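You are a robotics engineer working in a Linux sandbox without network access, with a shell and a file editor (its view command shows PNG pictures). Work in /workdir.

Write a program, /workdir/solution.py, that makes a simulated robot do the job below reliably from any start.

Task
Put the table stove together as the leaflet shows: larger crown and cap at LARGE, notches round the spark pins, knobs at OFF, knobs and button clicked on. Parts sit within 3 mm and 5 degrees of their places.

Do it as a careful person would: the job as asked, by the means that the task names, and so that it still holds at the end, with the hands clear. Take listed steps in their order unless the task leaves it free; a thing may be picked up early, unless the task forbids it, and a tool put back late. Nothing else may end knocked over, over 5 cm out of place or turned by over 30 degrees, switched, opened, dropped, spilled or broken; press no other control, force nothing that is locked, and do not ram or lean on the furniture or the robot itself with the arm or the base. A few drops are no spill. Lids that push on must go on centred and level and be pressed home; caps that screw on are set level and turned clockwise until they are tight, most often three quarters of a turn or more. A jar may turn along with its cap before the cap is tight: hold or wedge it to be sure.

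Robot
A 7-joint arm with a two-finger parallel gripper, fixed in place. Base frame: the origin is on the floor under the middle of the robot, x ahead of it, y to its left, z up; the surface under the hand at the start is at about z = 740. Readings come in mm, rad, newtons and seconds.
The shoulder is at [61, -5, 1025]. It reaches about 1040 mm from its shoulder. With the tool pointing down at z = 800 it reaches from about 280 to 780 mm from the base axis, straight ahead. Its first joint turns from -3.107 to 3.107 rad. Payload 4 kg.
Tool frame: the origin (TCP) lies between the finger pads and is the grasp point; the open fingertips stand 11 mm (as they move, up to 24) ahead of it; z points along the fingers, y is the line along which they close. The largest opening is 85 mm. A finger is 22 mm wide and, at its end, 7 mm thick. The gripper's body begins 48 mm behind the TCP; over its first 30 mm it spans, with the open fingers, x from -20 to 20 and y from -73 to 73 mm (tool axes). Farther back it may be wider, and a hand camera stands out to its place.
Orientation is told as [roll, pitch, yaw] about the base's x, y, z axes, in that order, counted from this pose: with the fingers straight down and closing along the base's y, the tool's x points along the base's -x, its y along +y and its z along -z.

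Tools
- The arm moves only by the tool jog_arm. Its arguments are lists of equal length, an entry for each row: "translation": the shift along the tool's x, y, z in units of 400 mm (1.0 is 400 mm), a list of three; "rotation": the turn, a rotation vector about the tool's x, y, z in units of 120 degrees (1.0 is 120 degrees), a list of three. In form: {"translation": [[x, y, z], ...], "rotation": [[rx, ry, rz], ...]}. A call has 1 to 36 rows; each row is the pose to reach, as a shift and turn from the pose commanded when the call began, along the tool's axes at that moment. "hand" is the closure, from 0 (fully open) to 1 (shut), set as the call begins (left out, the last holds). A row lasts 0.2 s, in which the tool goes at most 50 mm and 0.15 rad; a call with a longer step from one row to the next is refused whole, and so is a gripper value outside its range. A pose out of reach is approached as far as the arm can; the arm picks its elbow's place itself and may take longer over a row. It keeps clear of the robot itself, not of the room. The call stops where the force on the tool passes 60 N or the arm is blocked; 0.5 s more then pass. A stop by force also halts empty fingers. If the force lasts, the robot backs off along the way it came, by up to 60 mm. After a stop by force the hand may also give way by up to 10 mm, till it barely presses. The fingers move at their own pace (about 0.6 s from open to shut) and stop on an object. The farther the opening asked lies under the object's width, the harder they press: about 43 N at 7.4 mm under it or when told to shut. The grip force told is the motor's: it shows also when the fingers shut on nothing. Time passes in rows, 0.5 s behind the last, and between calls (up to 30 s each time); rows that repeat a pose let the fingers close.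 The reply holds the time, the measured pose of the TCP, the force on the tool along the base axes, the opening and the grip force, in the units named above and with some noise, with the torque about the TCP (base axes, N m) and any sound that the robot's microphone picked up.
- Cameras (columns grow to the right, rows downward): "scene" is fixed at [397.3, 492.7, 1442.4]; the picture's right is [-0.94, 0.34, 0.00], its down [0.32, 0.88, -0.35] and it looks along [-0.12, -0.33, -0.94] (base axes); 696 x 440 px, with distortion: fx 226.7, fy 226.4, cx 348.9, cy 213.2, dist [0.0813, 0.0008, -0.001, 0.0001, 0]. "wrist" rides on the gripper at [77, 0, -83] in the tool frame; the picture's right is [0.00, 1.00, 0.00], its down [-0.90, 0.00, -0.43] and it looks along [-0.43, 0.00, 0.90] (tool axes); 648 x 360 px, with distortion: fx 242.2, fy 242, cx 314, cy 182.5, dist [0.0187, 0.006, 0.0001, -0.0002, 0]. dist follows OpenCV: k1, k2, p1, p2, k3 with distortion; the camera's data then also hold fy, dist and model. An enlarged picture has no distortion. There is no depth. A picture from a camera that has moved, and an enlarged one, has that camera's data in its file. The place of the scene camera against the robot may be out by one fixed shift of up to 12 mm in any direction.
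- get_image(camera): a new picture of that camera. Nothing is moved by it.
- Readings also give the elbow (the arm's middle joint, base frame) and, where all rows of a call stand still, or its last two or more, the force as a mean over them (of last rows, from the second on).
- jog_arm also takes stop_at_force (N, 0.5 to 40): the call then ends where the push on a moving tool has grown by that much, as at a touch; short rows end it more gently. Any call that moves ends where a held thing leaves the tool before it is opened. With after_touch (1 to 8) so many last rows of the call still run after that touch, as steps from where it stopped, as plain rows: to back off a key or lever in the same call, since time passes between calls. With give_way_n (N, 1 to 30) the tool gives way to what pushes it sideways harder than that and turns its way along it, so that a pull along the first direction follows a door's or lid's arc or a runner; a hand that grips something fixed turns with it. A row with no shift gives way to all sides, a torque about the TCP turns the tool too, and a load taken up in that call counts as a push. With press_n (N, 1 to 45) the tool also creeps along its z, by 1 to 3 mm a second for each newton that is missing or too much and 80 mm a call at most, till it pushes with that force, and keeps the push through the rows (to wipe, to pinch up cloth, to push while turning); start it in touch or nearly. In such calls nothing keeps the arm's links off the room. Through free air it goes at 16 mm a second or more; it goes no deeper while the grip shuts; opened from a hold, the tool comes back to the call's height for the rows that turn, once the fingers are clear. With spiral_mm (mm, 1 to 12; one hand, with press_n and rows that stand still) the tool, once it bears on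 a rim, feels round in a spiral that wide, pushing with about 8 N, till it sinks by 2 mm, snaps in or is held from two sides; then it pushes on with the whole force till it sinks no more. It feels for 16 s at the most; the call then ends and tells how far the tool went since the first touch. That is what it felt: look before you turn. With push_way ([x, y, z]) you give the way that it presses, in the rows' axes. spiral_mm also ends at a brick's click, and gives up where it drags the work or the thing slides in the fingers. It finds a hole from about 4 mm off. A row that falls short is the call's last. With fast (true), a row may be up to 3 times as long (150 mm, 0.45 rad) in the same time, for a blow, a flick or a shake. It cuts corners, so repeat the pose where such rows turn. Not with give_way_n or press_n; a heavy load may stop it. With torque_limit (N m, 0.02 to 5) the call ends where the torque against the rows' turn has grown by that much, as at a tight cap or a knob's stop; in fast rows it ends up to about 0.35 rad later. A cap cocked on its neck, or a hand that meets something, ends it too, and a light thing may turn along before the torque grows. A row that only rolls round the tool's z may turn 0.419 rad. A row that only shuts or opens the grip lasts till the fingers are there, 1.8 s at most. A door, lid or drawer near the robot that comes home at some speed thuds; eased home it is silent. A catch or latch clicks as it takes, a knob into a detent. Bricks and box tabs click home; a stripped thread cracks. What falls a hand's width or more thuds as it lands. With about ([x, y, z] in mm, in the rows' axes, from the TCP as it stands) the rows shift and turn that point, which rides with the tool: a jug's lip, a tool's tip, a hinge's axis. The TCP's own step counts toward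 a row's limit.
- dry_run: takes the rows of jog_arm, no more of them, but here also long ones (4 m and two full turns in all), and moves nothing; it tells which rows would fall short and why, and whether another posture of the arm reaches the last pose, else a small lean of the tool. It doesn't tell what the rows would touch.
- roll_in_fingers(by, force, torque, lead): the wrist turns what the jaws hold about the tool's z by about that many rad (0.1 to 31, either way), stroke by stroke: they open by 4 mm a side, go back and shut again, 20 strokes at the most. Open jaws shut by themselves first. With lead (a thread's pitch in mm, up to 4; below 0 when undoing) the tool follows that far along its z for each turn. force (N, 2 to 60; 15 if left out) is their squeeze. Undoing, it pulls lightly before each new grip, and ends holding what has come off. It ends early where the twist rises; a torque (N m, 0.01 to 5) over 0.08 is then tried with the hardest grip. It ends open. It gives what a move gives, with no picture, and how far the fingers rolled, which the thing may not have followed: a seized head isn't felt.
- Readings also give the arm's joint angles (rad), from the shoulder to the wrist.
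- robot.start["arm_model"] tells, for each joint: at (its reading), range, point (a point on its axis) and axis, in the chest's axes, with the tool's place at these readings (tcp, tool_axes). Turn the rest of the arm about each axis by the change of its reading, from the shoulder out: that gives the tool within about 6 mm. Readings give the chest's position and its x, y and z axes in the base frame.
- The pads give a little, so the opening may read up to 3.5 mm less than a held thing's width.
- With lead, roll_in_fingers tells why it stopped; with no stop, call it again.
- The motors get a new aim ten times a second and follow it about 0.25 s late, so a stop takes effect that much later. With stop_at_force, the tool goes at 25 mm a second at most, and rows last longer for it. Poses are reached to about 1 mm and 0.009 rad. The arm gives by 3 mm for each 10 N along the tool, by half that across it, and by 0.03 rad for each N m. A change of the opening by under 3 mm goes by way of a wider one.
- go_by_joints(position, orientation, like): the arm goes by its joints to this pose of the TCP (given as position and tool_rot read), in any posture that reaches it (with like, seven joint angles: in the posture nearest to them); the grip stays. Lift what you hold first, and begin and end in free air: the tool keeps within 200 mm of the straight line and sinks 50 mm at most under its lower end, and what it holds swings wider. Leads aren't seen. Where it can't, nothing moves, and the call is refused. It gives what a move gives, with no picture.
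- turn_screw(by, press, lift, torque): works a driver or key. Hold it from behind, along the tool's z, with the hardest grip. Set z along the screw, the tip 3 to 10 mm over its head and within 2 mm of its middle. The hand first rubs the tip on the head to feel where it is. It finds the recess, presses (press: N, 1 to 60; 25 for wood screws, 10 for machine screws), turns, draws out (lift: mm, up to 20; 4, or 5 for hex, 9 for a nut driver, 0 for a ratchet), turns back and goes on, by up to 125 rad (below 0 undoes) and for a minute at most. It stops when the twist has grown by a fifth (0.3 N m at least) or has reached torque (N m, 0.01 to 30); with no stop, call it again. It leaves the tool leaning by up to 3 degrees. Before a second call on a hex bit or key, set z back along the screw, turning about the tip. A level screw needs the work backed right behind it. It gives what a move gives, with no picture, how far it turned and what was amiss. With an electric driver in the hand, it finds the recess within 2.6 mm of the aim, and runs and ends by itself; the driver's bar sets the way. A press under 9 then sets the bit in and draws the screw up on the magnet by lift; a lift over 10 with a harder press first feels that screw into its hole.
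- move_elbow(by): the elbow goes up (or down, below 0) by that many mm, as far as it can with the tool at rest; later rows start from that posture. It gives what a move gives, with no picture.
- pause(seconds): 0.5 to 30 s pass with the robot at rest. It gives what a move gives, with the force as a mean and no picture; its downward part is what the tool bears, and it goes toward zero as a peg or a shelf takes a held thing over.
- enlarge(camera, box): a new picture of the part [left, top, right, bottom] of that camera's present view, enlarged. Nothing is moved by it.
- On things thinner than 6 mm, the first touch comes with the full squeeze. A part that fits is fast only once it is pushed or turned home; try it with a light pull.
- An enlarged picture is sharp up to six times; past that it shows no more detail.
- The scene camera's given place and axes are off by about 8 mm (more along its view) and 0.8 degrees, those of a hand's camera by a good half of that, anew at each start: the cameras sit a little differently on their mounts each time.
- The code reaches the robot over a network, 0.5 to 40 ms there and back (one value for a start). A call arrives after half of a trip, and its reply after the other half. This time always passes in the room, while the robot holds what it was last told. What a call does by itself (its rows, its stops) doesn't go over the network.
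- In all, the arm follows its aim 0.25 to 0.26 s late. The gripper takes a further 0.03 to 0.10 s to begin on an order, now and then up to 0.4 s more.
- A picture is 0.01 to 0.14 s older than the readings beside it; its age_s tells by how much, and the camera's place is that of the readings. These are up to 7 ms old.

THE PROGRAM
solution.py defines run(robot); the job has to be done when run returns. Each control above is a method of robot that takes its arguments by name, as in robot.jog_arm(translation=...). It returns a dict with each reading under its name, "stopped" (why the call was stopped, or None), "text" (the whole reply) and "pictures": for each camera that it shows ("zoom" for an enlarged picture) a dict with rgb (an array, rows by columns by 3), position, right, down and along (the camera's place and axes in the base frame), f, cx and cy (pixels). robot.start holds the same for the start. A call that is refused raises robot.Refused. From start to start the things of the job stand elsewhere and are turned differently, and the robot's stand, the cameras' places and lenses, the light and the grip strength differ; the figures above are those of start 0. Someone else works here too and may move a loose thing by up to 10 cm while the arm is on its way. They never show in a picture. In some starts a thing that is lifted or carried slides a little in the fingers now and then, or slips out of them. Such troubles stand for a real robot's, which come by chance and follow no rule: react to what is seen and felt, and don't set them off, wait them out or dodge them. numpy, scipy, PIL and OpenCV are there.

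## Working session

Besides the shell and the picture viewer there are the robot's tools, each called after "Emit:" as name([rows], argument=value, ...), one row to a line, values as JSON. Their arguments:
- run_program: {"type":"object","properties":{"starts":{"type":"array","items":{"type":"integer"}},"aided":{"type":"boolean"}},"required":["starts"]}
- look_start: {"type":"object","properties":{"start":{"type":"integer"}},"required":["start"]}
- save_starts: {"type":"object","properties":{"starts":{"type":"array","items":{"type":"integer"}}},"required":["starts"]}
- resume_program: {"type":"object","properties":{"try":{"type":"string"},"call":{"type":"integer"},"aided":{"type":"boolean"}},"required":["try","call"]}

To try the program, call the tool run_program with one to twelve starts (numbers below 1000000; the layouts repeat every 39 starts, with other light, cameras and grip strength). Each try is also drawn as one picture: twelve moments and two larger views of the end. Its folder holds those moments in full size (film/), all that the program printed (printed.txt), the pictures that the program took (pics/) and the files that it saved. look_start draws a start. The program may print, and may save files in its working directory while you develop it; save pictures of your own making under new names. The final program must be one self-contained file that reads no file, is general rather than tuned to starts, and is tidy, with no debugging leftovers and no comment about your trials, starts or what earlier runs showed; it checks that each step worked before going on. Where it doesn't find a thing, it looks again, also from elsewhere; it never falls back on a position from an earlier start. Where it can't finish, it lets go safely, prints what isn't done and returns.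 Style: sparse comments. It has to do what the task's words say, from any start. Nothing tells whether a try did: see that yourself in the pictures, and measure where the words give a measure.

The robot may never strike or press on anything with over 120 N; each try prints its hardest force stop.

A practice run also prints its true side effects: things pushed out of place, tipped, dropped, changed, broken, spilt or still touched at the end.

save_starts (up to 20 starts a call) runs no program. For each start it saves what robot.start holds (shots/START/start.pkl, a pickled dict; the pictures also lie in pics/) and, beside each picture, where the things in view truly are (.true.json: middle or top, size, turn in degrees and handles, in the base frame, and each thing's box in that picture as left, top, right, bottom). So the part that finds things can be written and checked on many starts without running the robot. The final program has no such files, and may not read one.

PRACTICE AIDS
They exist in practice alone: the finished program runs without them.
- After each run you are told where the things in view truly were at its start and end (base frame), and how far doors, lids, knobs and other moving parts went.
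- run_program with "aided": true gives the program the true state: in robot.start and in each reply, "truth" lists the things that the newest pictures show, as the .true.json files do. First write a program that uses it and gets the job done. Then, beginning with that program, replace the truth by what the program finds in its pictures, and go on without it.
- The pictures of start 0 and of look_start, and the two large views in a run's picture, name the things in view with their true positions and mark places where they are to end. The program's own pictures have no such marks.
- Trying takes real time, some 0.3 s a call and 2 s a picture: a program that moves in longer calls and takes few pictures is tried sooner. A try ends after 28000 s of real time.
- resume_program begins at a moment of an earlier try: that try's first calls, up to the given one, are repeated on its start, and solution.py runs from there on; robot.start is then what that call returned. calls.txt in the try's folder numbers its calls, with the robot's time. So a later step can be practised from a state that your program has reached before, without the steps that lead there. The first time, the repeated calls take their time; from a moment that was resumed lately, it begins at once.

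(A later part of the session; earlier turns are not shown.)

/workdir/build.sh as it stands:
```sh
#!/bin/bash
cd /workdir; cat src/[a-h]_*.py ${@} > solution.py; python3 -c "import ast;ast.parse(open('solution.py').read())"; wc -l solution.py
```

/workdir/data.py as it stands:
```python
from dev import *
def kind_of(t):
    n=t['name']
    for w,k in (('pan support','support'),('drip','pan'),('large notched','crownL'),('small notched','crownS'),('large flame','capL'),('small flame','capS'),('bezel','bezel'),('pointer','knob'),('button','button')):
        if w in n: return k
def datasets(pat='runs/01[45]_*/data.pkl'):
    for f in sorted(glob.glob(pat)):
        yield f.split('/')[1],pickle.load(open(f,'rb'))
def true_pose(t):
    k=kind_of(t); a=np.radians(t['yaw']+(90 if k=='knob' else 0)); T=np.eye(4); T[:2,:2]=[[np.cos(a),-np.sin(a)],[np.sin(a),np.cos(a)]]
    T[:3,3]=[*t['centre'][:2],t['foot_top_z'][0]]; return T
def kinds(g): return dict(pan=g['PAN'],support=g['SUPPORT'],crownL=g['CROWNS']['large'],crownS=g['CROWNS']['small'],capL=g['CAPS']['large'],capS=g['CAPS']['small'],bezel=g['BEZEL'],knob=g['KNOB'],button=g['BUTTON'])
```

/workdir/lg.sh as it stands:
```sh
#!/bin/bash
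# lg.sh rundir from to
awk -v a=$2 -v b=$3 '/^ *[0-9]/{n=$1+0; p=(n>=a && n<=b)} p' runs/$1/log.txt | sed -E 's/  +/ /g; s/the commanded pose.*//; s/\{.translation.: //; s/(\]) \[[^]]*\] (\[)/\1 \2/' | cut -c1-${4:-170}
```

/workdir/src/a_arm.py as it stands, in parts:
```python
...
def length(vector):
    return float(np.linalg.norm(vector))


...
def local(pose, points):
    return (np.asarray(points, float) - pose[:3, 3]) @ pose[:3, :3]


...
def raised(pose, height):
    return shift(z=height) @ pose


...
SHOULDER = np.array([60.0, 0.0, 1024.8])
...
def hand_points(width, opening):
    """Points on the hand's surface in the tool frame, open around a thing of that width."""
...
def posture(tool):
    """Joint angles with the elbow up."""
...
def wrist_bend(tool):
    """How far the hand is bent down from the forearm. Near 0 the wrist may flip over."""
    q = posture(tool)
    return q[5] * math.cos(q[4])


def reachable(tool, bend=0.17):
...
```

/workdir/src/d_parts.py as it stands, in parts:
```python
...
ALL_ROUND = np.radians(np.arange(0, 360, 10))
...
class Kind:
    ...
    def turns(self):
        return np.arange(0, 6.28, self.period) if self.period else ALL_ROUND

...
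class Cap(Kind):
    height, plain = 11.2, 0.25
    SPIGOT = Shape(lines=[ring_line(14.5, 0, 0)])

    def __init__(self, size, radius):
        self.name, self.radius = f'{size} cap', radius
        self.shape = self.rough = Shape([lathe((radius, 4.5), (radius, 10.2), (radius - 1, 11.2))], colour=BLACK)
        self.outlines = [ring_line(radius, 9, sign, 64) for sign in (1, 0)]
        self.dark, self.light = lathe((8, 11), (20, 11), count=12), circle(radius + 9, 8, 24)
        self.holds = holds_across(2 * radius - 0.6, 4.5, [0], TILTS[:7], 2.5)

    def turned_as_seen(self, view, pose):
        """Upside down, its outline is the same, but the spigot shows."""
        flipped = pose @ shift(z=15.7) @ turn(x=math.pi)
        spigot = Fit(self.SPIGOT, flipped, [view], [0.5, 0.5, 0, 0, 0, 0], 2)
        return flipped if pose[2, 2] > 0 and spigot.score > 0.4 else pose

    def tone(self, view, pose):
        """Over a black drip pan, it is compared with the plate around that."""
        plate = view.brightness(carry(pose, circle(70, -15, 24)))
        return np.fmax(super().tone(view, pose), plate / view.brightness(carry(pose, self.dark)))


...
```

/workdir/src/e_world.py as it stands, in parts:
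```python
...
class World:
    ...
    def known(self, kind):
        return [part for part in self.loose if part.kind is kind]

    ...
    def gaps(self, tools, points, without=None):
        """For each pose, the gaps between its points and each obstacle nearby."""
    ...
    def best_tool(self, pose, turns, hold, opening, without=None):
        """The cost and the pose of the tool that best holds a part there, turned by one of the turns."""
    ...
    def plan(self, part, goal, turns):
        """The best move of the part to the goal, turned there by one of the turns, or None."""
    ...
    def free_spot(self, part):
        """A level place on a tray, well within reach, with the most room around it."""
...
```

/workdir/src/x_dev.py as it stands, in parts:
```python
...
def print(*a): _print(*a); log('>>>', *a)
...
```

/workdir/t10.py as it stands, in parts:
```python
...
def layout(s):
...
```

```bash
cd /workdir; sed -i 's/ring_line(14.5, 0, 0)/ring_line(14, 0, 0)/' src/d_parts.py; cat > t33.py <<'E'
from t10 import *
import t10
for s,i in ((15,2),(26,3),(22,2),(36,3)):
  for b in (0.17,0.12,0.08,0.04):
    t10.reachable.__defaults__=(b,)
    w=layout(s); seat=w.seats[i]; w.filled=w.seats[:i]; w.loose=[p for p in w.loose if p.kind not in [q.kind for q in w.filled]]
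    p=w.known(seat.kind)[0]; m=w.plan(p,seat.pose,seat.kind.turns()); spot=w.free_spot(p); m1=w.plan(p,spot,ALL_ROUND)
    print(s,b,p.place,round(length((p.place-SHOULDER)[:2])),*[None if x is None else (round(x.cost),posture(x.source).round(2).tolist(),round(wrist_bend(x.source),2),round(wrist_bend(x.target),2)) for x in (m,m1)])
E
python3 t33.py
```

```text
15 0.17 [387. 705. 740.] 777 None None
15 0.12 [387. 705. 740.] 777 None None
15 0.08 [387. 705. 740.] 777 None None
15 0.04 [387. 705. 740.] 777 None None
26 0.17 [751. 347. 740.] 773 None None
26 0.12 [751. 347. 740.] 773 None None
26 0.08 [751. 347. 740.] 773 None None
26 0.04 [751. 347. 740.] 773 None None
22 0.17 [242. 821. 740.] 841 None (10, [1.35, 1.27, 0.0, 0.65, -0.02, 0.78, 0.04], np.float64(0.78), np.float64(0.44))
22 0.12 [242. 821. 740.] 841 None (10, [1.35, 1.27, 0.0, 0.65, -0.02, 0.78, 0.04], np.float64(0.78), np.float64(0.44))
22 0.08 [242. 821. 740.] 841 None (10, [1.35, 1.27, 0.0, 0.65, -0.02, 0.78, 0.04], np.float64(0.78), np.float64(0.44))
22 0.04 [242. 821. 740.] 841 None (10, [1.35, 1.27, 0.0, 0.65, -0.02, 0.78, 0.04], np.float64(0.78), np.float64(0.44))Traceback (most recent call last):
  File "/workdir/t33.py", line 7, in <module>
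    p=w.known(seat.kind)[0]; m=w.plan(p,seat.pose,seat.kind.turns()); spot=w.free_spot(p); m1=w.plan(p,spot,ALL_ROUND)
                                                                                              ~~~~~~^^^^^^^^^^^^^^^^^^
  File "/workdir/src/e_world.py", line 158, in plan
    release = goal if self.on_table(goal[:3, 3]) else raised(goal, hold.short)
                                    ~~~~^^^^^^^
TypeError: 'NoneType' object is not subscriptable
```

```bash
cd /workdir; cat > t33.py <<'E'
from t10 import *
for s,i in ((15,2),(26,3)):
    w=layout(s); seat=w.seats[i]; w.filled=w.seats[:i]; w.loose=[p for p in w.loose if p.kind not in [q.kind for q in w.filled]]
    p=w.known(seat.kind)[0]; spot=w.free_spot(p); print(s,p.place,[t[:3,3] for t in w.trays],spot[:3,3],w.leaflet[:3,3])
    src=[(h,w.best_tool(p.pose,[0],h,h.width+7,p)) for h in p.kind.holds]; src=[(h,c) for h,(c,t) in src if t is not None and c<1e9]
    print(len(src),sorted((round(h.cost+c),round(h.cost/12,2)) for h,c in src)[:8])
    print([w.best_tool(spot,ALL_ROUND,h,h.width+7,p)[0] for h,c in src][:12])
E
python3 t33.py; grep -h 'crown' runs/021_start15/log.txt runs/021_start26/log.txt | grep -E 'down|recognise' | sed -E 's/  +/ /g' | cut -c1-150
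```

```text
15 [387. 705. 740.] [array([658.,  71., 740.])] [636.79 -35.07 743.7 ] [601.27 572.27 740.  ]
0 []
[]
26 [751. 347. 740.] [array([134., 665., 740.])] [ 59.75 611.97 743.7 ] [628.27 596.27 740.  ]
0 []
[]
25 recognise<examine small crown score 0.99 sight 1.00 swell 0.0 [ 0.5 -0. 0.8 0. -0.4 0.3] [640.3 235.6 744. ] lean 0.1 TRUE d=[ 0.3 0.6 -0. ] yaw 0 
42 recognise<examine large crown score 0.98 sight 1.00 swell 0.1 [ 0.2 -0.2 0.5 -0. 0. 0.5] [387.1 705.7 739.9] lean 0.1 TRUE d=[ 0.1 0.7 -0.1] yaw 1 
83 recognise<examine large crown score 0.99 sight 1.00 swell -0.0 [ 0.2 0.3 0.3 1. -0.7 -0. ] [387.2 705.5 739.9] lean 0.3 TRUE d=[ 0.2 0.4 -0.1] yaw 
91 recognise<examine large crown score 0.99 sight 1.00 swell -0.0 [-0.1 -0.1 0.3 -0.1 0.1 -0.2] [372.3 629.6 740.1] lean 0.1 TRUE d=[0.3 0.6 0.1] yaw 
93 recognise<examine large crown score 0.99 sight 1.00 swell -0.0 [ 0.2 0.1 0.2 0.5 -0.6 -0. ] [372.2 629.7 739.8] lean 0.2 TRUE d=[ 0.2 0.7 -0.2] yaw
down large crown [-0.2 -0.2 0. -0.2 0.1 0.1] True [0. 0.1 0. ]
110 recognise<examine small crown score 0.98 sight 1.00 swell -0.0 [ 0.1 -0. 0.3 -0.1 -0.3 0. ] [640.5 235.7 744. ] lean 0.0 TRUE d=[0.5 0.7 0. ] yaw 
down small crown [ 0. -0.4 5.1 -0.1 0. 0.1] True [-1.2 0.9 -1.4]
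25 recognise<examine small crown score 1.00 sight 1.00 swell -0.2 [ 0. -0. 0.2 0.1 0. -0.2] [751.1 346.7 739.6] lean 0.1 TRUE d=[ 0.2 -0.3 -0.4] yaw -
42 recognise<examine large crown score 0.99 sight 1.00 swell -0.2 [-0.1 0.1 0.2 0.1 -0. -0.2] [368.3 761.7 740.2] lean 0.1 TRUE d=[ 0.3 -0.3 0.2] yaw 
80 recognise<examine large crown score 0.99 sight 1.00 swell -0.3 [ 0.1 0. 0.1 -0. -0.5 -0. ] [368.3 761.6 739.6] lean 0.1 TRUE d=[ 0.3 -0.4 -0.4] yaw
down large crown [ 0.1 0. -0.4 -0.2 -0.1 -0. ] False [-0.2 0.5 5.1]
99 recognise<examine small crown score 1.00 sight 1.00 swell -0.2 [ 0.1 0.1 0.2 0.2 -0.3 0. ] [751.5 346.8 740.7] lean 0.3 TRUE d=[ 0.5 -0.2 0.7] yaw 
down small crown [ 0. -0.3 0.1 0. 0.1 0. ] False [-0.4 -0.2 3.7]
```

```bash
cd /workdir; cat > t33.py <<'E'
from t10 import *
for s,i in ((15,2),(26,3)):
    w=layout(s); seat=w.seats[i]; w.filled=w.seats[:i]; w.loose=[p for p in w.loose if p.kind not in [q.kind for q in w.filled]]
    p=w.known(seat.kind)[0]; print(s,local(w.leaflet,p.place),local(w.stove,p.place),p.pose.round(2).tolist())
    out=[]
    for h in p.kind.holds:
        t=p.pose@h.tool
        if reachable(t) and reachable(raised(t,50)):
            g=w.gaps([t],hand_points(h.width,h.width+7),p)[0]; out.append((round(g.min(),1),int(g.argmin()),round(h.cost/12,2)))
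    print(len(out),sorted(out)[::-1][:8])
E
python3 t33.py; ./lg.sh 021_start26 99 106 | grep jog; grep -h ' 10[234] jog' runs/021_start26/log.txt | sed -E 's/  +/ /g'
```

```text
15 [-245.37  -57.66    0.  ] [-245.37  262.34  -54.6 ] [[-0.67, 0.74, 0.0, 387.0], [-0.74, -0.67, 0.0, 705.0], [0.0, 0.0, 1.0, 740.0], [0.0, 0.0, 0.0, 1.0]]
54 [(np.float64(-3.6), 4, 0.75), (np.float64(-8.6), 4, 0.75), (np.float64(-9.4), 2, 0.6), (np.float64(-9.4), 2, 0.6), (np.float64(-10.2), 2, 0.45), (np.float64(-12.5), 4, 0.75), (np.float64(-13.1), 3, 0.6), (np.float64(-13.1), 3, 0.6)]
26 [263.04 -89.48   0.  ] [263.04 230.52 -54.6 ] [[0.94, 0.34, 0.0, 751.0], [-0.34, 0.94, 0.0, 347.0], [0.0, 0.0, 1.0, 740.0], [0.0, 0.0, 0.0, 1.0]]
39 [(np.float64(-4.0), 6, 0.6), (np.float64(-7.2), 4, 0.45), (np.float64(-8.9), 4, 0.3), (np.float64(-9.5), 4, 0.3), (np.float64(-10.2), 6, 0.6), (np.float64(-10.4), 6, 0.6), (np.float64(-10.4), 6, 0.6), (np.float64(-10.7), 4, 0.45)]
 100 jog 4, 'hand': 0.28823529411764703} [696. 318.5 870. ] [-0.1 -0.2 1.1] 60.5 0.1 
 101 jog 4} [746.2 343.9 821. ] [-1.2 0.2 -0.2] 60.5 0.1 
 103 jog 2} [745.7 343.7 815.1] [-0.1 -0.4 -0.2] 60.5 0.1 
 104 jog 10, 'stop_at_force': 4} [744.6 343.7 769.2] [-0.6 0. -0.8] 60.5 0.1 
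 105 jog 4, 'hand': 1.0} [745.6 344.4 770.2] [0.3 0.1 0.4] 49.6 36.5 
 103 jog {'translation': 2} [745.7 343.7 815.1] [ 0.36 1.13 -0.29 0.77 0.3 0.96 -0.07] [-0.1 -0.4 -0.2] 60.5 0.1 
 104 jog {'translation': 10, 'stop_at_force': 4} [744.6 343.7 769.2] [ 0.35 1.19 -0.32 0.81 0.35 0.88 -0.1 ] [-0.6 0. -0.8] 60.5 0.1 
```

```bash
cd /workdir; ./build.sh src/x_dev.py
```

```text
1655 solution.py
```

Emit:
run_program(starts=[39,44,46,48,49,50,53,56,57,58,59,60], aided=true)

```text
start 39: the program ran to its end; ended at 935 s after 615 calls; force stops 0; side effects: none; picture: runs/024_start39/film.png
truly, at the start (base frame, mm): table stove middle [445.0, 84.0, 780.0], turned -89.0 degrees; drip pan middle [361.0, 550.0, 751.0], turned -90.0 degrees; large notched crown middle [698.0, 349.0, 750.0], turned -27.0 degrees; large flame cap middle [493.0, 377.0, 750.0], turned -90.0 degrees; square pan support middle [541.0, 527.0, 767.0], turned -90.0 degrees; knob bezel middle [405.0, 370.0, 753.0], turned -90.0 degrees; drip pan middle [352.0, -405.0, 751.0], turned 39.0 degrees; small notched crown middle [673.0, -226.0, 750.0], turned 169.0 degrees; small flame cap middle [539.0, -224.0, 750.0], turned -122.0 degrees; square pan support middle [540.0, -364.0, 767.0], turned -89.0 degrees; knob bezel middle [403.0, -208.0, 753.0], turned -89.0 degrees; pointer knob middle [410.0, 433.0, 756.0], turned -148.0 degrees; pointer knob middle [344.0, -210.0, 756.0], turned 75.0 degrees; spark button middle [414.0, -276.0, 751.0], turned 110.0 degrees; small burner tray middle [464.0, -313.0, 745.0], turned -89.0 degrees
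truly, at the end (base frame, mm): table stove middle [445.0, 84.0, 780.0], turned -89.0 degrees; drip pan middle [465.0, 194.0, 802.0], turned -102.0 degrees; large notched crown middle [463.0, 193.0, 813.0], turned -179.0 degrees; large flame cap middle [464.0, 193.0, 825.0], turned -69.0 degrees; square pan support middle [465.0, 194.0, 818.0], turned -179.0 degrees; knob bezel middle [336.0, 192.0, 797.0], turned -64.0 degrees; drip pan middle [466.0, -26.0, 802.0], turned 73.0 degrees; small notched crown middle [466.0, -27.0, 813.0], turned -179.0 degrees; small flame cap middle [466.0, -27.0, 825.0], turned -120.0 degrees; square pan support middle [467.0, -27.0, 818.0], turned -89.0 degrees; knob bezel middle [339.0, -29.0, 797.0], turned -99.0 degrees; pointer knob middle [337.0, 192.0, 813.0], turned -90.0 degrees; pointer knob middle [340.0, -28.0, 813.0], turned -89.0 degrees; spark button middle [338.0, 82.0, 805.0], turned 132.0 degrees
Stopped: no large cap was found. Not in place: large cap.

start 44: the program ran to its end; ended at 795 s after 513 calls; force stops 0; side effects: none; picture: runs/024_start44/film.png
truly, at the start (base frame, mm): table stove middle [465.0, 28.0, 780.0], turned -92.0 degrees; drip pan middle [369.0, 512.0, 751.0], turned -17.0 degrees; large notched crown middle [711.0, 348.0, 750.0], turned -96.0 degrees; large flame cap middle [493.0, 327.0, 750.0], turned -90.0 degrees; square pan support middle [541.0, 477.0, 767.0], turned -90.0 degrees; knob bezel middle [405.0, 320.0, 753.0], turned -90.0 degrees; drip pan middle [361.0, -440.0, 751.0], turned -90.0 degrees; small notched crown middle [680.0, -254.0, 750.0], turned 173.0 degrees; small flame cap middle [508.0, -247.0, 750.0], turned 163.0 degrees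; square pan support middle [547.0, -408.0, 767.0], turned 92.0 degrees; knob bezel middle [405.0, -260.0, 753.0], turned -90.0 degrees; pointer knob middle [351.0, 393.0, 756.0], turned -21.0 degrees; pointer knob middle [331.0, -241.0, 756.0], turned 42.0 degrees; spark button middle [433.0, -348.0, 751.0], turned 50.0 degrees
truly, at the end (base frame, mm): table stove middle [465.0, 28.0, 780.0], turned -92.0 degrees; drip pan middle [489.0, 138.0, 802.0], turned -28.0 degrees; large notched crown middle [488.0, 138.0, 813.0], turned -179.0 degrees; large flame cap middle [488.0, 140.0, 825.0], turned -71.0 degrees; square pan support middle [489.0, 137.0, 818.0], turned -92.0 degrees; knob bezel middle [361.0, 142.0, 797.0], turned -64.0 degrees; drip pan middle [482.0, -82.0, 802.0], turned -74.0 degrees; small notched crown middle [482.0, -83.0, 813.0], turned 178.0 degrees; small flame cap middle [482.0, -83.0, 825.0], turned 151.0 degrees; square pan support middle [482.0, -82.0, 818.0], turned 88.0 degrees; knob bezel middle [355.0, -78.0, 797.0], turned -101.0 degrees; pointer knob middle [361.0, 142.0, 813.0], turned -92.0 degrees; pointer knob middle [355.0, -78.0, 813.0], turned -91.0 degrees; spark button middle [358.0, 32.0, 805.0], turned 59.0 degrees; small burner tray middle [466.0, -365.0, 745.0], turned -90.0 degrees
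Stopped: no large cap was found. Not in place: large cap, knob.

start 46: the program ran to its end; ended at 638 s after 412 calls; force stops 0; side effects: none; picture: runs/024_start46/film.png
truly, at the start (base frame, mm): table stove middle [475.0, 35.0, 780.0], turned -89.0 degrees; drip pan middle [364.0, 464.0, 751.0], turned -45.0 degrees; large notched crown middle [608.0, 337.0, 754.0], turned 135.0 degrees; large flame cap middle [493.0, 327.0, 750.0], turned -90.0 degrees; square pan support middle [541.0, 477.0, 767.0], turned -90.0 degrees; knob bezel middle [405.0, 320.0, 753.0], turned -90.0 degrees; drip pan middle [361.0, -424.0, 751.0], turned 108.0 degrees; small notched crown middle [585.0, -267.0, 754.0], turned -145.0 degrees; small flame cap middle [493.0, -267.0, 750.0], turned -90.0 degrees; square pan support middle [541.0, -417.0, 767.0], turned -90.0 degrees; knob bezel middle [405.0, -260.0, 753.0], turned -90.0 degrees; pointer knob middle [288.0, 150.0, 752.0], turned 75.0 degrees; pointer knob middle [284.0, -113.0, 752.0], turned -151.0 degrees; spark button middle [304.0, -311.0, 751.0], turned 41.0 degrees; stove leaflet middle [754.0, 43.0, 873.0], turned -92.0 degrees
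truly, at the end (base frame, mm): table stove middle [475.0, 35.0, 780.0], turned -89.0 degrees; drip pan middle [494.0, 146.0, 802.0], turned -56.0 degrees; large notched crown middle [494.0, 146.0, 813.0], turned -178.0 degrees; large flame cap middle [495.0, 146.0, 825.0], turned -70.0 degrees; square pan support middle [495.0, 145.0, 818.0], turned -89.0 degrees; knob bezel middle [367.0, 144.0, 797.0], turned -69.0 degrees; drip pan middle [497.0, -75.0, 802.0], turned 130.0 degrees; small notched crown middle [497.0, -74.0, 813.0], turned -179.0 degrees; small flame cap middle [497.0, -74.0, 825.0], turned -98.0 degrees; square pan support middle [497.0, -74.0, 818.0], turned -89.0 degrees; knob bezel middle [370.0, -76.0, 797.0], turned -99.0 degrees; pointer knob middle [367.0, 144.0, 813.0], turned -89.0 degrees; pointer knob middle [369.0, -76.0, 813.0], turned -89.0 degrees; spark button middle [368.0, 34.0, 805.0], turned 55.0 degrees; stove leaflet middle [754.0, 43.0, 873.0], turned -92.0 degrees
Trying again: the knob does not sit right.
Trying again: something is in the way at the knob.
Trying again: something is in the way at the knob.
Trying again: something is in the way at the knob.
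Trying again: something is in the way at the knob.
Trying again: something is in the way at the knob.
Trying again: the knob has moved.
The stove is put together.

start 48: the program ran to its end; ended at 449 s after 323 calls; force stops 0; side effects: none; picture: runs/024_start48/film.png
truly, at the start (base frame, mm): table stove middle [395.0, 433.0, 780.0], turned -46.0 degrees; drip pan middle [17.0, 629.0, 751.0], turned -117.0 degrees; large notched crown middle [290.0, 718.0, 754.0], turned 62.0 degrees; large flame cap middle [188.0, 651.0, 750.0], turned -45.0 degrees; square pan support middle [85.0, 816.0, 766.0], turned 41.0 degrees; knob bezel middle [131.0, 583.0, 753.0], turned -45.0 degrees; drip pan middle [637.0, 15.0, 751.0], turned -45.0 degrees; small notched crown middle [653.0, 289.0, 754.0], turned -127.0 degrees; small flame cap middle [641.0, 173.0, 750.0], turned -42.0 degrees; square pan support middle [808.0, 124.0, 766.0], turned -140.0 degrees; knob bezel middle [541.0, 173.0, 753.0], turned -45.0 degrees; pointer knob middle [144.0, 387.0, 752.0], turned 76.0 degrees; pointer knob middle [497.0, 87.0, 756.0], turned -42.0 degrees; spark button middle [561.0, 56.0, 751.0], turned -10.0 degrees; small burner tray middle [658.0, 141.0, 745.0], turned -45.0 degrees
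truly, at the end (base frame, mm): table stove middle [395.0, 433.0, 780.0], turned -46.0 degrees; drip pan middle [334.0, 526.0, 802.0], turned -31.0 degrees; large notched crown middle [333.0, 526.0, 813.0], turned -136.0 degrees; large flame cap middle [332.0, 526.0, 825.0], turned 19.0 degrees; square pan support middle [333.0, 526.0, 818.0], turned 44.0 degrees; knob bezel middle [241.0, 439.0, 797.0], turned 18.0 degrees; drip pan middle [486.0, 367.0, 802.0], turned 20.0 degrees; small notched crown middle [485.0, 367.0, 813.0], turned -136.0 degrees; small flame cap middle [486.0, 367.0, 825.0], turned 1.0 degrees; square pan support middle [486.0, 367.0, 818.0], turned -136.0 degrees; knob bezel middle [394.0, 279.0, 797.0], turned -1.0 degrees; pointer knob middle [241.0, 438.0, 813.0], turned -46.0 degrees; pointer knob middle [393.0, 279.0, 813.0], turned -46.0 degrees; spark button middle [317.0, 359.0, 805.0], turned 45.0 degrees; stove leaflet middle [608.0, 679.0, 873.0], turned -47.0 degrees
Trying again: the pan support slipped out of the fingers.
Trying again: the arm was stopped on its way: stopped in row 1: the held thing left the tool; the commanded pose is now the measured one.
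The stove is put together.

start 49: the program ran to its end; ended at 520 s after 348 calls; force stops 0; side effects: none; picture: runs/024_start49/film.png
truly, at the start (base frame, mm): table stove middle [411.0, 136.0, 780.0], turned -89.0 degrees; drip pan middle [311.0, 600.0, 751.0], turned -90.0 degrees; large notched crown middle [615.0, 398.0, 751.0], turned -26.0 degrees; large flame cap middle [441.0, 443.0, 750.0], turned 98.0 degrees; square pan support middle [491.0, 577.0, 767.0], turned -90.0 degrees; knob bezel middle [355.0, 420.0, 753.0], turned -90.0 degrees; drip pan middle [311.0, -340.0, 751.0], turned -90.0 degrees; small notched crown middle [633.0, -155.0, 750.0], turned -49.0 degrees; small flame cap middle [497.0, -176.0, 750.0], turned -52.0 degrees; square pan support middle [506.0, -388.0, 766.0], turned -11.0 degrees; knob bezel middle [355.0, -160.0, 753.0], turned -90.0 degrees; pointer knob middle [351.0, 489.0, 756.0], turned 118.0 degrees; pointer knob middle [287.0, -160.0, 756.0], turned -60.0 degrees; spark button middle [342.0, -256.0, 751.0], turned 25.0 degrees; small burner tray middle [415.0, -265.0, 745.0], turned -90.0 degrees
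truly, at the end (base frame, mm): table stove middle [411.0, 136.0, 780.0], turned -89.0 degrees; drip pan middle [429.0, 246.0, 802.0], turned -87.0 degrees; large notched crown middle [430.0, 246.0, 813.0], turned -180.0 degrees; large flame cap middle [430.0, 246.0, 825.0], turned 129.0 degrees; square pan support middle [430.0, 246.0, 818.0], turned -89.0 degrees; knob bezel middle [302.0, 244.0, 797.0], turned -55.0 degrees; drip pan middle [433.0, 26.0, 802.0], turned -46.0 degrees; small notched crown middle [432.0, 27.0, 813.0], turned -179.0 degrees; small flame cap middle [432.0, 27.0, 825.0], turned -53.0 degrees; square pan support middle [433.0, 26.0, 818.0], turned -89.0 degrees; knob bezel middle [305.0, 24.0, 797.0], turned -89.0 degrees; pointer knob middle [302.0, 244.0, 813.0], turned -89.0 degrees; pointer knob middle [306.0, 24.0, 813.0], turned -90.0 degrees; spark button middle [304.0, 134.0, 805.0], turned 60.0 degrees; stove leaflet middle [730.0, 133.0, 873.0], turned -90.0 degrees
Trying again: the knob bezel does not sit right.
The stove is put together.

start 50: the program ran to its end; ended at 1302 s after 843 calls; force stops 0; side effects: none; picture: runs/024_start50/film.png
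truly, at the start (base frame, mm): table stove middle [449.0, -68.0, 780.0], turned -93.0 degrees; drip pan middle [361.0, 400.0, 751.0], turned -90.0 degrees; large notched crown middle [657.0, 217.0, 751.0], turned -56.0 degrees; large flame cap middle [493.0, 227.0, 750.0], turned -90.0 degrees; square pan support middle [541.0, 377.0, 767.0], turned -90.0 degrees; knob bezel middle [405.0, 220.0, 753.0], turned -90.0 degrees; drip pan middle [361.0, -540.0, 751.0], turned -90.0 degrees; small notched crown middle [664.0, -338.0, 751.0], turned 69.0 degrees; small flame cap middle [493.0, -367.0, 750.0], turned -90.0 degrees; square pan support middle [541.0, -517.0, 767.0], turned -90.0 degrees; knob bezel middle [405.0, -360.0, 753.0], turned -90.0 degrees; pointer knob middle [354.0, 296.0, 756.0], turned 86.0 degrees; pointer knob middle [311.0, -338.0, 756.0], turned -40.0 degrees; spark button middle [425.0, -454.0, 751.0], turned 59.0 degrees; large burner tray middle [465.0, 325.0, 745.0], turned -90.0 degrees; stove leaflet middle [806.0, -76.0, 873.0], turned -91.0 degrees
truly, at the end (base frame, mm): table stove middle [449.0, -68.0, 780.0], turned -93.0 degrees; drip pan middle [474.0, 40.0, 802.0], turned -114.0 degrees; large notched crown middle [474.0, 41.0, 813.0], turned 177.0 degrees; large flame cap middle [473.0, 41.0, 825.0], turned -80.0 degrees; square pan support middle [475.0, 41.0, 818.0], turned -93.0 degrees; knob bezel middle [347.0, 47.0, 797.0], turned -83.0 degrees; drip pan middle [463.0, -178.0, 802.0], turned -81.0 degrees; small notched crown middle [463.0, -178.0, 813.0], turned 177.0 degrees; small flame cap middle [463.0, -178.0, 825.0], turned -113.0 degrees; square pan support middle [464.0, -178.0, 818.0], turned -93.0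 degrees; knob bezel middle [336.0, -172.0, 797.0], turned -125.0 degrees; pointer knob middle [347.0, 47.0, 813.0], turned -93.0 degrees; pointer knob middle [336.0, -172.0, 813.0], turned -93.0 degrees; spark button middle [342.0, -63.0, 805.0], turned 49.0 degrees; large burner tray middle [465.0, 325.0, 745.0], turned -90.0 degrees
Trying again: the drip pan slipped out of the fingers.
Trying again: the arm was stopped on its way: stopped in row 1: the held thing left the tool; the commanded pose is now the measured one.
Trying again: the arm was stopped on its way: stopped in row 9: the held thing left the tool; the commanded pose is now the measured one.
Stopped: no small cap was found. Not in place: small cap.

start 53: the program ran to its end; ended at 848 s after 551 calls; force stops 0; side effects: none; picture: runs/024_start53/film.png
truly, at the start (base frame, mm): table stove middle [492.0, -73.0, 780.0], turned -91.0 degrees; drip pan middle [353.0, 370.0, 751.0], turned 53.0 degrees; large notched crown middle [680.0, 236.0, 750.0], turned 49.0 degrees; large flame cap middle [553.0, 215.0, 750.0], turned -143.0 degrees; square pan support middle [541.0, 377.0, 767.0], turned -90.0 degrees; knob bezel middle [405.0, 220.0, 753.0], turned -90.0 degrees; drip pan middle [361.0, -540.0, 751.0], turned -90.0 degrees; small notched crown middle [683.0, -350.0, 750.0], turned -56.0 degrees; small flame cap middle [546.0, -361.0, 750.0], turned -164.0 degrees; square pan support middle [541.0, -517.0, 767.0], turned -90.0 degrees; knob bezel middle [405.0, -360.0, 753.0], turned -90.0 degrees; pointer knob middle [314.0, 243.0, 756.0], turned -97.0 degrees; pointer knob middle [337.0, -360.0, 756.0], turned -60.0 degrees; spark button middle [342.0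, -417.0, 751.0], turned 114.0 degrees; small burner tray middle [465.0, -465.0, 745.0], turned -90.0 degrees
truly, at the end (base frame, mm): table stove middle [492.0, -73.0, 780.0], turned -91.0 degrees; drip pan middle [513.0, 36.0, 802.0], turned 82.0 degrees; large notched crown middle [514.0, 36.0, 813.0], turned 180.0 degrees; large flame cap middle [515.0, 37.0, 825.0], turned -134.0 degrees; square pan support middle [514.0, 36.0, 818.0], turned -91.0 degrees; knob bezel middle [387.0, 39.0, 797.0], turned -80.0 degrees; drip pan middle [511.0, -182.0, 802.0], turned -76.0 degrees; small notched crown middle [511.0, -183.0, 813.0], turned 179.0 degrees; small flame cap middle [512.0, -184.0, 825.0], turned 177.0 degrees; square pan support middle [512.0, -184.0, 818.0], turned -91.0 degrees; knob bezel middle [383.0, -181.0, 797.0], turned -125.0 degrees; pointer knob middle [387.0, 39.0, 813.0], turned -91.0 degrees; pointer knob middle [383.0, -181.0, 813.0], turned -91.0 degrees; spark button middle [385.0, -71.0, 805.0], turned 101.0 degrees; small burner tray middle [465.0, -465.0, 745.0], turned -90.0 degrees
Stopped: no large cap was found. Not in place: large cap.

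start 56: the program ran to its end; ended at 435 s after 301 calls; force stops 0; side effects: none; picture: runs/024_start56/film.png
truly, at the start (base frame, mm): table stove middle [476.0, 31.0, 780.0], turned -93.0 degrees; drip pan middle [353.0, 463.0, 751.0], turned 34.0 degrees; large notched crown middle [585.0, 327.0, 754.0], turned 145.0 degrees; large flame cap middle [493.0, 327.0, 750.0], turned -90.0 degrees; square pan support middle [541.0, 477.0, 767.0], turned -90.0 degrees; knob bezel middle [405.0, 320.0, 753.0], turned -90.0 degrees; drip pan middle [361.0, -440.0, 751.0], turned -90.0 degrees; small notched crown middle [626.0, -265.0, 754.0], turned 38.0 degrees; small flame cap middle [493.0, -267.0, 750.0], turned -90.0 degrees; square pan support middle [541.0, -417.0, 767.0], turned -90.0 degrees; knob bezel middle [405.0, -260.0, 753.0], turned -90.0 degrees; pointer knob middle [258.0, 239.0, 752.0], turned 120.0 degrees; pointer knob middle [351.0, -308.0, 756.0], turned 80.0 degrees; spark button middle [335.0, -359.0, 751.0], turned -140.0 degrees; large burner tray middle [465.0, 425.0, 745.0], turned -90.0 degrees
truly, at the end (base frame, mm): table stove middle [476.0, 31.0, 780.0], turned -93.0 degrees; drip pan middle [501.0, 139.0, 802.0], turned 21.0 degrees; large notched crown middle [503.0, 139.0, 813.0], turned 176.0 degrees; large flame cap middle [503.0, 139.0, 825.0], turned -73.0 degrees; square pan support middle [503.0, 139.0, 818.0], turned -93.0 degrees; knob bezel middle [375.0, 147.0, 797.0], turned -63.0 degrees; drip pan middle [489.0, -81.0, 802.0], turned -73.0 degrees; small notched crown middle [489.0, -81.0, 813.0], turned 176.0 degrees; small flame cap middle [489.0, -80.0, 825.0], turned -102.0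 degrees; square pan support middle [489.0, -80.0, 818.0], turned -93.0 degrees; knob bezel middle [362.0, -74.0, 797.0], turned -104.0 degrees; pointer knob middle [375.0, 147.0, 813.0], turned -93.0 degrees; pointer knob middle [362.0, -73.0, 813.0], turned -93.0 degrees; spark button middle [369.0, 37.0, 805.0], turned -134.0 degrees; stove leaflet middle [791.0, 49.0, 873.0], turned -101.0 degrees
The stove is put together.

start 57: the program ran to its end; ended at 427 s after 304 calls; force stops 0; side effects: none; picture: runs/024_start57/film.png
truly, at the start (base frame, mm): table stove middle [371.0, 345.0, 780.0], turned -43.0 degrees; drip pan middle [-41.0, 612.0, 751.0], turned -4.0 degrees; large notched crown middle [253.0, 645.0, 754.0], turned -170.0 degrees; large flame cap middle [188.0, 580.0, 750.0], turned -45.0 degrees; square pan support middle [129.0, 746.0, 766.0], turned -45.0 degrees; knob bezel middle [131.0, 513.0, 753.0], turned -45.0 degrees; drip pan middle [637.0, -56.0, 751.0], turned -45.0 degrees; small notched crown middle [731.0, 296.0, 750.0], turned 55.0 degrees; small flame cap middle [609.0, 179.0, 750.0], turned 61.0 degrees; square pan support middle [748.0, 88.0, 767.0], turned -45.0 degrees; knob bezel middle [541.0, 103.0, 753.0], turned -45.0 degrees; pointer knob middle [28.0, 421.0, 752.0], turned 97.0 degrees; pointer knob middle [587.0, 74.0, 756.0], turned -131.0 degrees; spark button middle [553.0, -6.0, 751.0], turned -87.0 degrees
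truly, at the end (base frame, mm): table stove middle [371.0, 345.0, 780.0], turned -43.0 degrees; drip pan middle [304.0, 433.0, 802.0], turned 34.0 degrees; large notched crown middle [303.0, 434.0, 813.0], turned -133.0 degrees; large flame cap middle [304.0, 435.0, 825.0], turned 12.0 degrees; square pan support middle [304.0, 435.0, 818.0], turned -43.0 degrees; knob bezel middle [217.0, 341.0, 797.0], turned 11.0 degrees; drip pan middle [466.0, 284.0, 802.0], turned 15.0 degrees; small notched crown middle [466.0, 285.0, 813.0], turned -132.0 degrees; small flame cap middle [467.0, 285.0, 825.0], turned 99.0 degrees; square pan support middle [466.0, 284.0, 818.0], turned -42.0 degrees; knob bezel middle [380.0, 192.0, 797.0], turned -17.0 degrees; pointer knob middle [218.0, 340.0, 813.0], turned -42.0 degrees; pointer knob middle [380.0, 192.0, 813.0], turned -43.0 degrees; spark button middle [299.0, 266.0, 805.0], turned -41.0 degrees
The stove is put together.

start 58: the program ran to its end; ended at 657 s after 432 calls; force stops 0; side effects: none; picture: runs/024_start58/film.png
truly, at the start (base frame, mm): table stove middle [472.0, -26.0, 780.0], turned -90.0 degrees; drip pan middle [350.0, 416.0, 751.0], turned 22.0 degrees; large notched crown middle [617.0, 255.0, 754.0], turned -135.0 degrees; large flame cap middle [493.0, 277.0, 750.0], turned -90.0 degrees; square pan support middle [541.0, 427.0, 767.0], turned -90.0 degrees; knob bezel middle [405.0, 270.0, 753.0], turned -90.0 degrees; drip pan middle [372.0, -491.0, 751.0], turned -89.0 degrees; small notched crown middle [634.0, -312.0, 754.0], turned -75.0 degrees; small flame cap middle [502.0, -317.0, 750.0], turned -89.0 degrees; square pan support middle [556.0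, -546.0, 766.0], turned -80.0 degrees; knob bezel middle [414.0, -311.0, 753.0], turned -89.0 degrees; pointer knob middle [294.0, 112.0, 752.0], turned -83.0 degrees; pointer knob middle [348.0, -376.0, 756.0], turned 11.0 degrees; spark button middle [423.0, -405.0, 751.0], turned 111.0 degrees; stove leaflet middle [785.0, -68.0, 873.0], turned -91.0 degrees; small burner tray middle [475.0, -415.0, 745.0], turned -89.0 degrees
truly, at the end (base frame, mm): table stove middle [472.0, -26.0, 780.0], turned -90.0 degrees; drip pan middle [492.0, 84.0, 802.0], turned 60.0 degrees; large notched crown middle [492.0, 84.0, 813.0], turned 180.0 degrees; large flame cap middle [493.0, 84.0, 825.0], turned -78.0 degrees; square pan support middle [493.0, 84.0, 818.0], turned -90.0 degrees; knob bezel middle [365.0, 84.0, 797.0], turned -73.0 degrees; drip pan middle [492.0, -137.0, 802.0], turned -77.0 degrees; small notched crown middle [492.0, -136.0, 813.0], turned 180.0 degrees; small flame cap middle [492.0, -135.0, 825.0], turned -108.0 degrees; square pan support middle [494.0, -135.0, 818.0], turned -90.0 degrees; knob bezel middle [366.0, -136.0, 797.0], turned -110.0 degrees; pointer knob middle [365.0, 84.0, 813.0], turned -90.0 degrees; pointer knob middle [365.0, -136.0, 813.0], turned -90.0 degrees; spark button middle [365.0, -26.0, 805.0], turned 113.0 degrees; stove leaflet middle [785.0, -68.0, 873.0], turned -91.0 degrees
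Trying again: the knob has moved.
The stove is put together.

start 59: the program ran to its end; ended at 541 s after 371 calls; force stops 0; side effects: none; picture: runs/024_start59/film.png
truly, at the start (base frame, mm): table stove middle [413.0, 315.0, 780.0], turned -47.0 degrees; drip pan middle [34.0, 546.0, 751.0], turned -44.0 degrees; large notched crown middle [319.0, 709.0, 750.0], turned -30.0 degrees; large flame cap middle [223.0, 544.0, 750.0], turned -45.0 degrees; square pan support middle [151.0, 684.0, 767.0], turned -45.0 degrees; knob bezel middle [166.0, 477.0, 753.0], turned -45.0 degrees; drip pan middle [668.0, -92.0, 751.0], turned -45.0 degrees; small notched crown middle [761.0, 276.0, 750.0], turned 101.0 degrees; small flame cap middle [639.0, 123.0, 750.0], turned -45.0 degrees; square pan support middle [779.0, 51.0, 767.0], turned -45.0 degrees; knob bezel middle [572.0, 66.0, 753.0], turned -45.0 degrees; pointer knob middle [118.0, 429.0, 756.0], turned -75.0 degrees; pointer knob middle [509.0, 12.0, 756.0], turned 20.0 degrees; spark button middle [567.0, -22.0, 751.0], turned 26.0 degrees; stove leaflet middle [591.0, 511.0, 873.0], turned -46.0 degrees
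truly, at the end (base frame, mm): table stove middle [413.0, 315.0, 780.0], turned -47.0 degrees; drip pan middle [352.0, 408.0, 802.0], turned 38.0 degrees; large notched crown middle [351.0, 408.0, 813.0], turned -137.0 degrees; large flame cap middle [350.0, 408.0, 825.0], turned 9.0 degrees; square pan support middle [352.0, 409.0, 818.0], turned -47.0 degrees; knob bezel middle [410.0, 161.0, 797.0], turned -20.0 degrees; drip pan middle [503.0, 248.0, 802.0], turned 10.0 degrees; small notched crown middle [503.0, 249.0, 813.0], turned -137.0 degrees; small flame cap middle [503.0, 250.0, 825.0], turned -11.0 degrees; square pan support middle [504.0, 250.0, 818.0], turned -47.0 degrees; knob bezel middle [259.0, 322.0, 797.0], turned 9.0 degrees; pointer knob middle [259.0, 322.0, 813.0], turned -47.0 degrees; pointer knob middle [410.0, 162.0, 813.0], turned -47.0 degrees; spark button middle [335.0, 242.0, 805.0], turned 70.0 degrees; stove leaflet middle [591.0, 511.0, 873.0], turned -46.0 degrees
Trying again: the spark button has moved.
Trying again: something is in the way at the spark button.
Trying again: something is in the way at the spark button.
The stove is put together.

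start 60: the program ran to its end; ended at 574 s after 374 calls; force stops 0; side effects: none; picture: runs/024_start60/film.png
truly, at the start (base frame, mm): table stove middle [460.0, 130.0, 780.0], turned -90.0 degrees; drip pan middle [361.0, 529.0, 751.0], turned -21.0 degrees; large notched crown middle [733.0, 439.0, 750.0], turned 59.0 degrees; large flame cap middle [574.0, 434.0, 750.0], turned 104.0 degrees; square pan support middle [541.0, 577.0, 767.0], turned -90.0 degrees; knob bezel middle [405.0, 420.0, 753.0], turned -90.0 degrees; drip pan middle [352.0, -333.0, 751.0], turned -90.0 degrees; small notched crown middle [658.0, -131.0, 750.0], turned 87.0 degrees; small flame cap middle [473.0, -137.0, 750.0], turned -169.0 degrees; square pan support middle [548.0, -301.0, 767.0], turned 84.0 degrees; knob bezel middle [397.0, -153.0, 753.0], turned -90.0 degrees; pointer knob middle [337.0, 420.0, 756.0], turned -120.0 degrees; pointer knob middle [301.0, -159.0, 756.0], turned 112.0 degrees; spark button middle [375.0, -208.0, 751.0], turned 47.0 degrees; small burner tray middle [456.0, -258.0, 745.0], turned -90.0 degrees
truly, at the end (base frame, mm): table stove middle [460.0, 130.0, 780.0], turned -90.0 degrees; drip pan middle [479.0, 240.0, 802.0], turned 29.0 degrees; large notched crown middle [480.0, 240.0, 813.0], turned -180.0 degrees; large flame cap middle [479.0, 239.0, 825.0], turned 134.0 degrees; square pan support middle [481.0, 241.0, 818.0], turned -90.0 degrees; knob bezel middle [353.0, 240.0, 797.0], turned -56.0 degrees; drip pan middle [479.0, 21.0, 802.0], turned -52.0 degrees; small notched crown middle [480.0, 21.0, 813.0], turned 180.0 degrees; small flame cap middle [480.0, 22.0, 825.0], turned -169.0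 degrees; square pan support middle [480.0, 21.0, 818.0], turned 0.0 degrees; knob bezel middle [353.0, 21.0, 797.0], turned -90.0 degrees; pointer knob middle [353.0, 240.0, 813.0], turned -90.0 degrees; pointer knob middle [353.0, 20.0, 813.0], turned -90.0 degrees; spark button middle [353.0, 130.0, 805.0], turned 62.0 degrees; stove leaflet middle [773.0, 140.0, 873.0], turned -91.0 degrees
Trying again: the spark button does not go home.
Trying again: the spark button does not go home.
The stove is put together.
```

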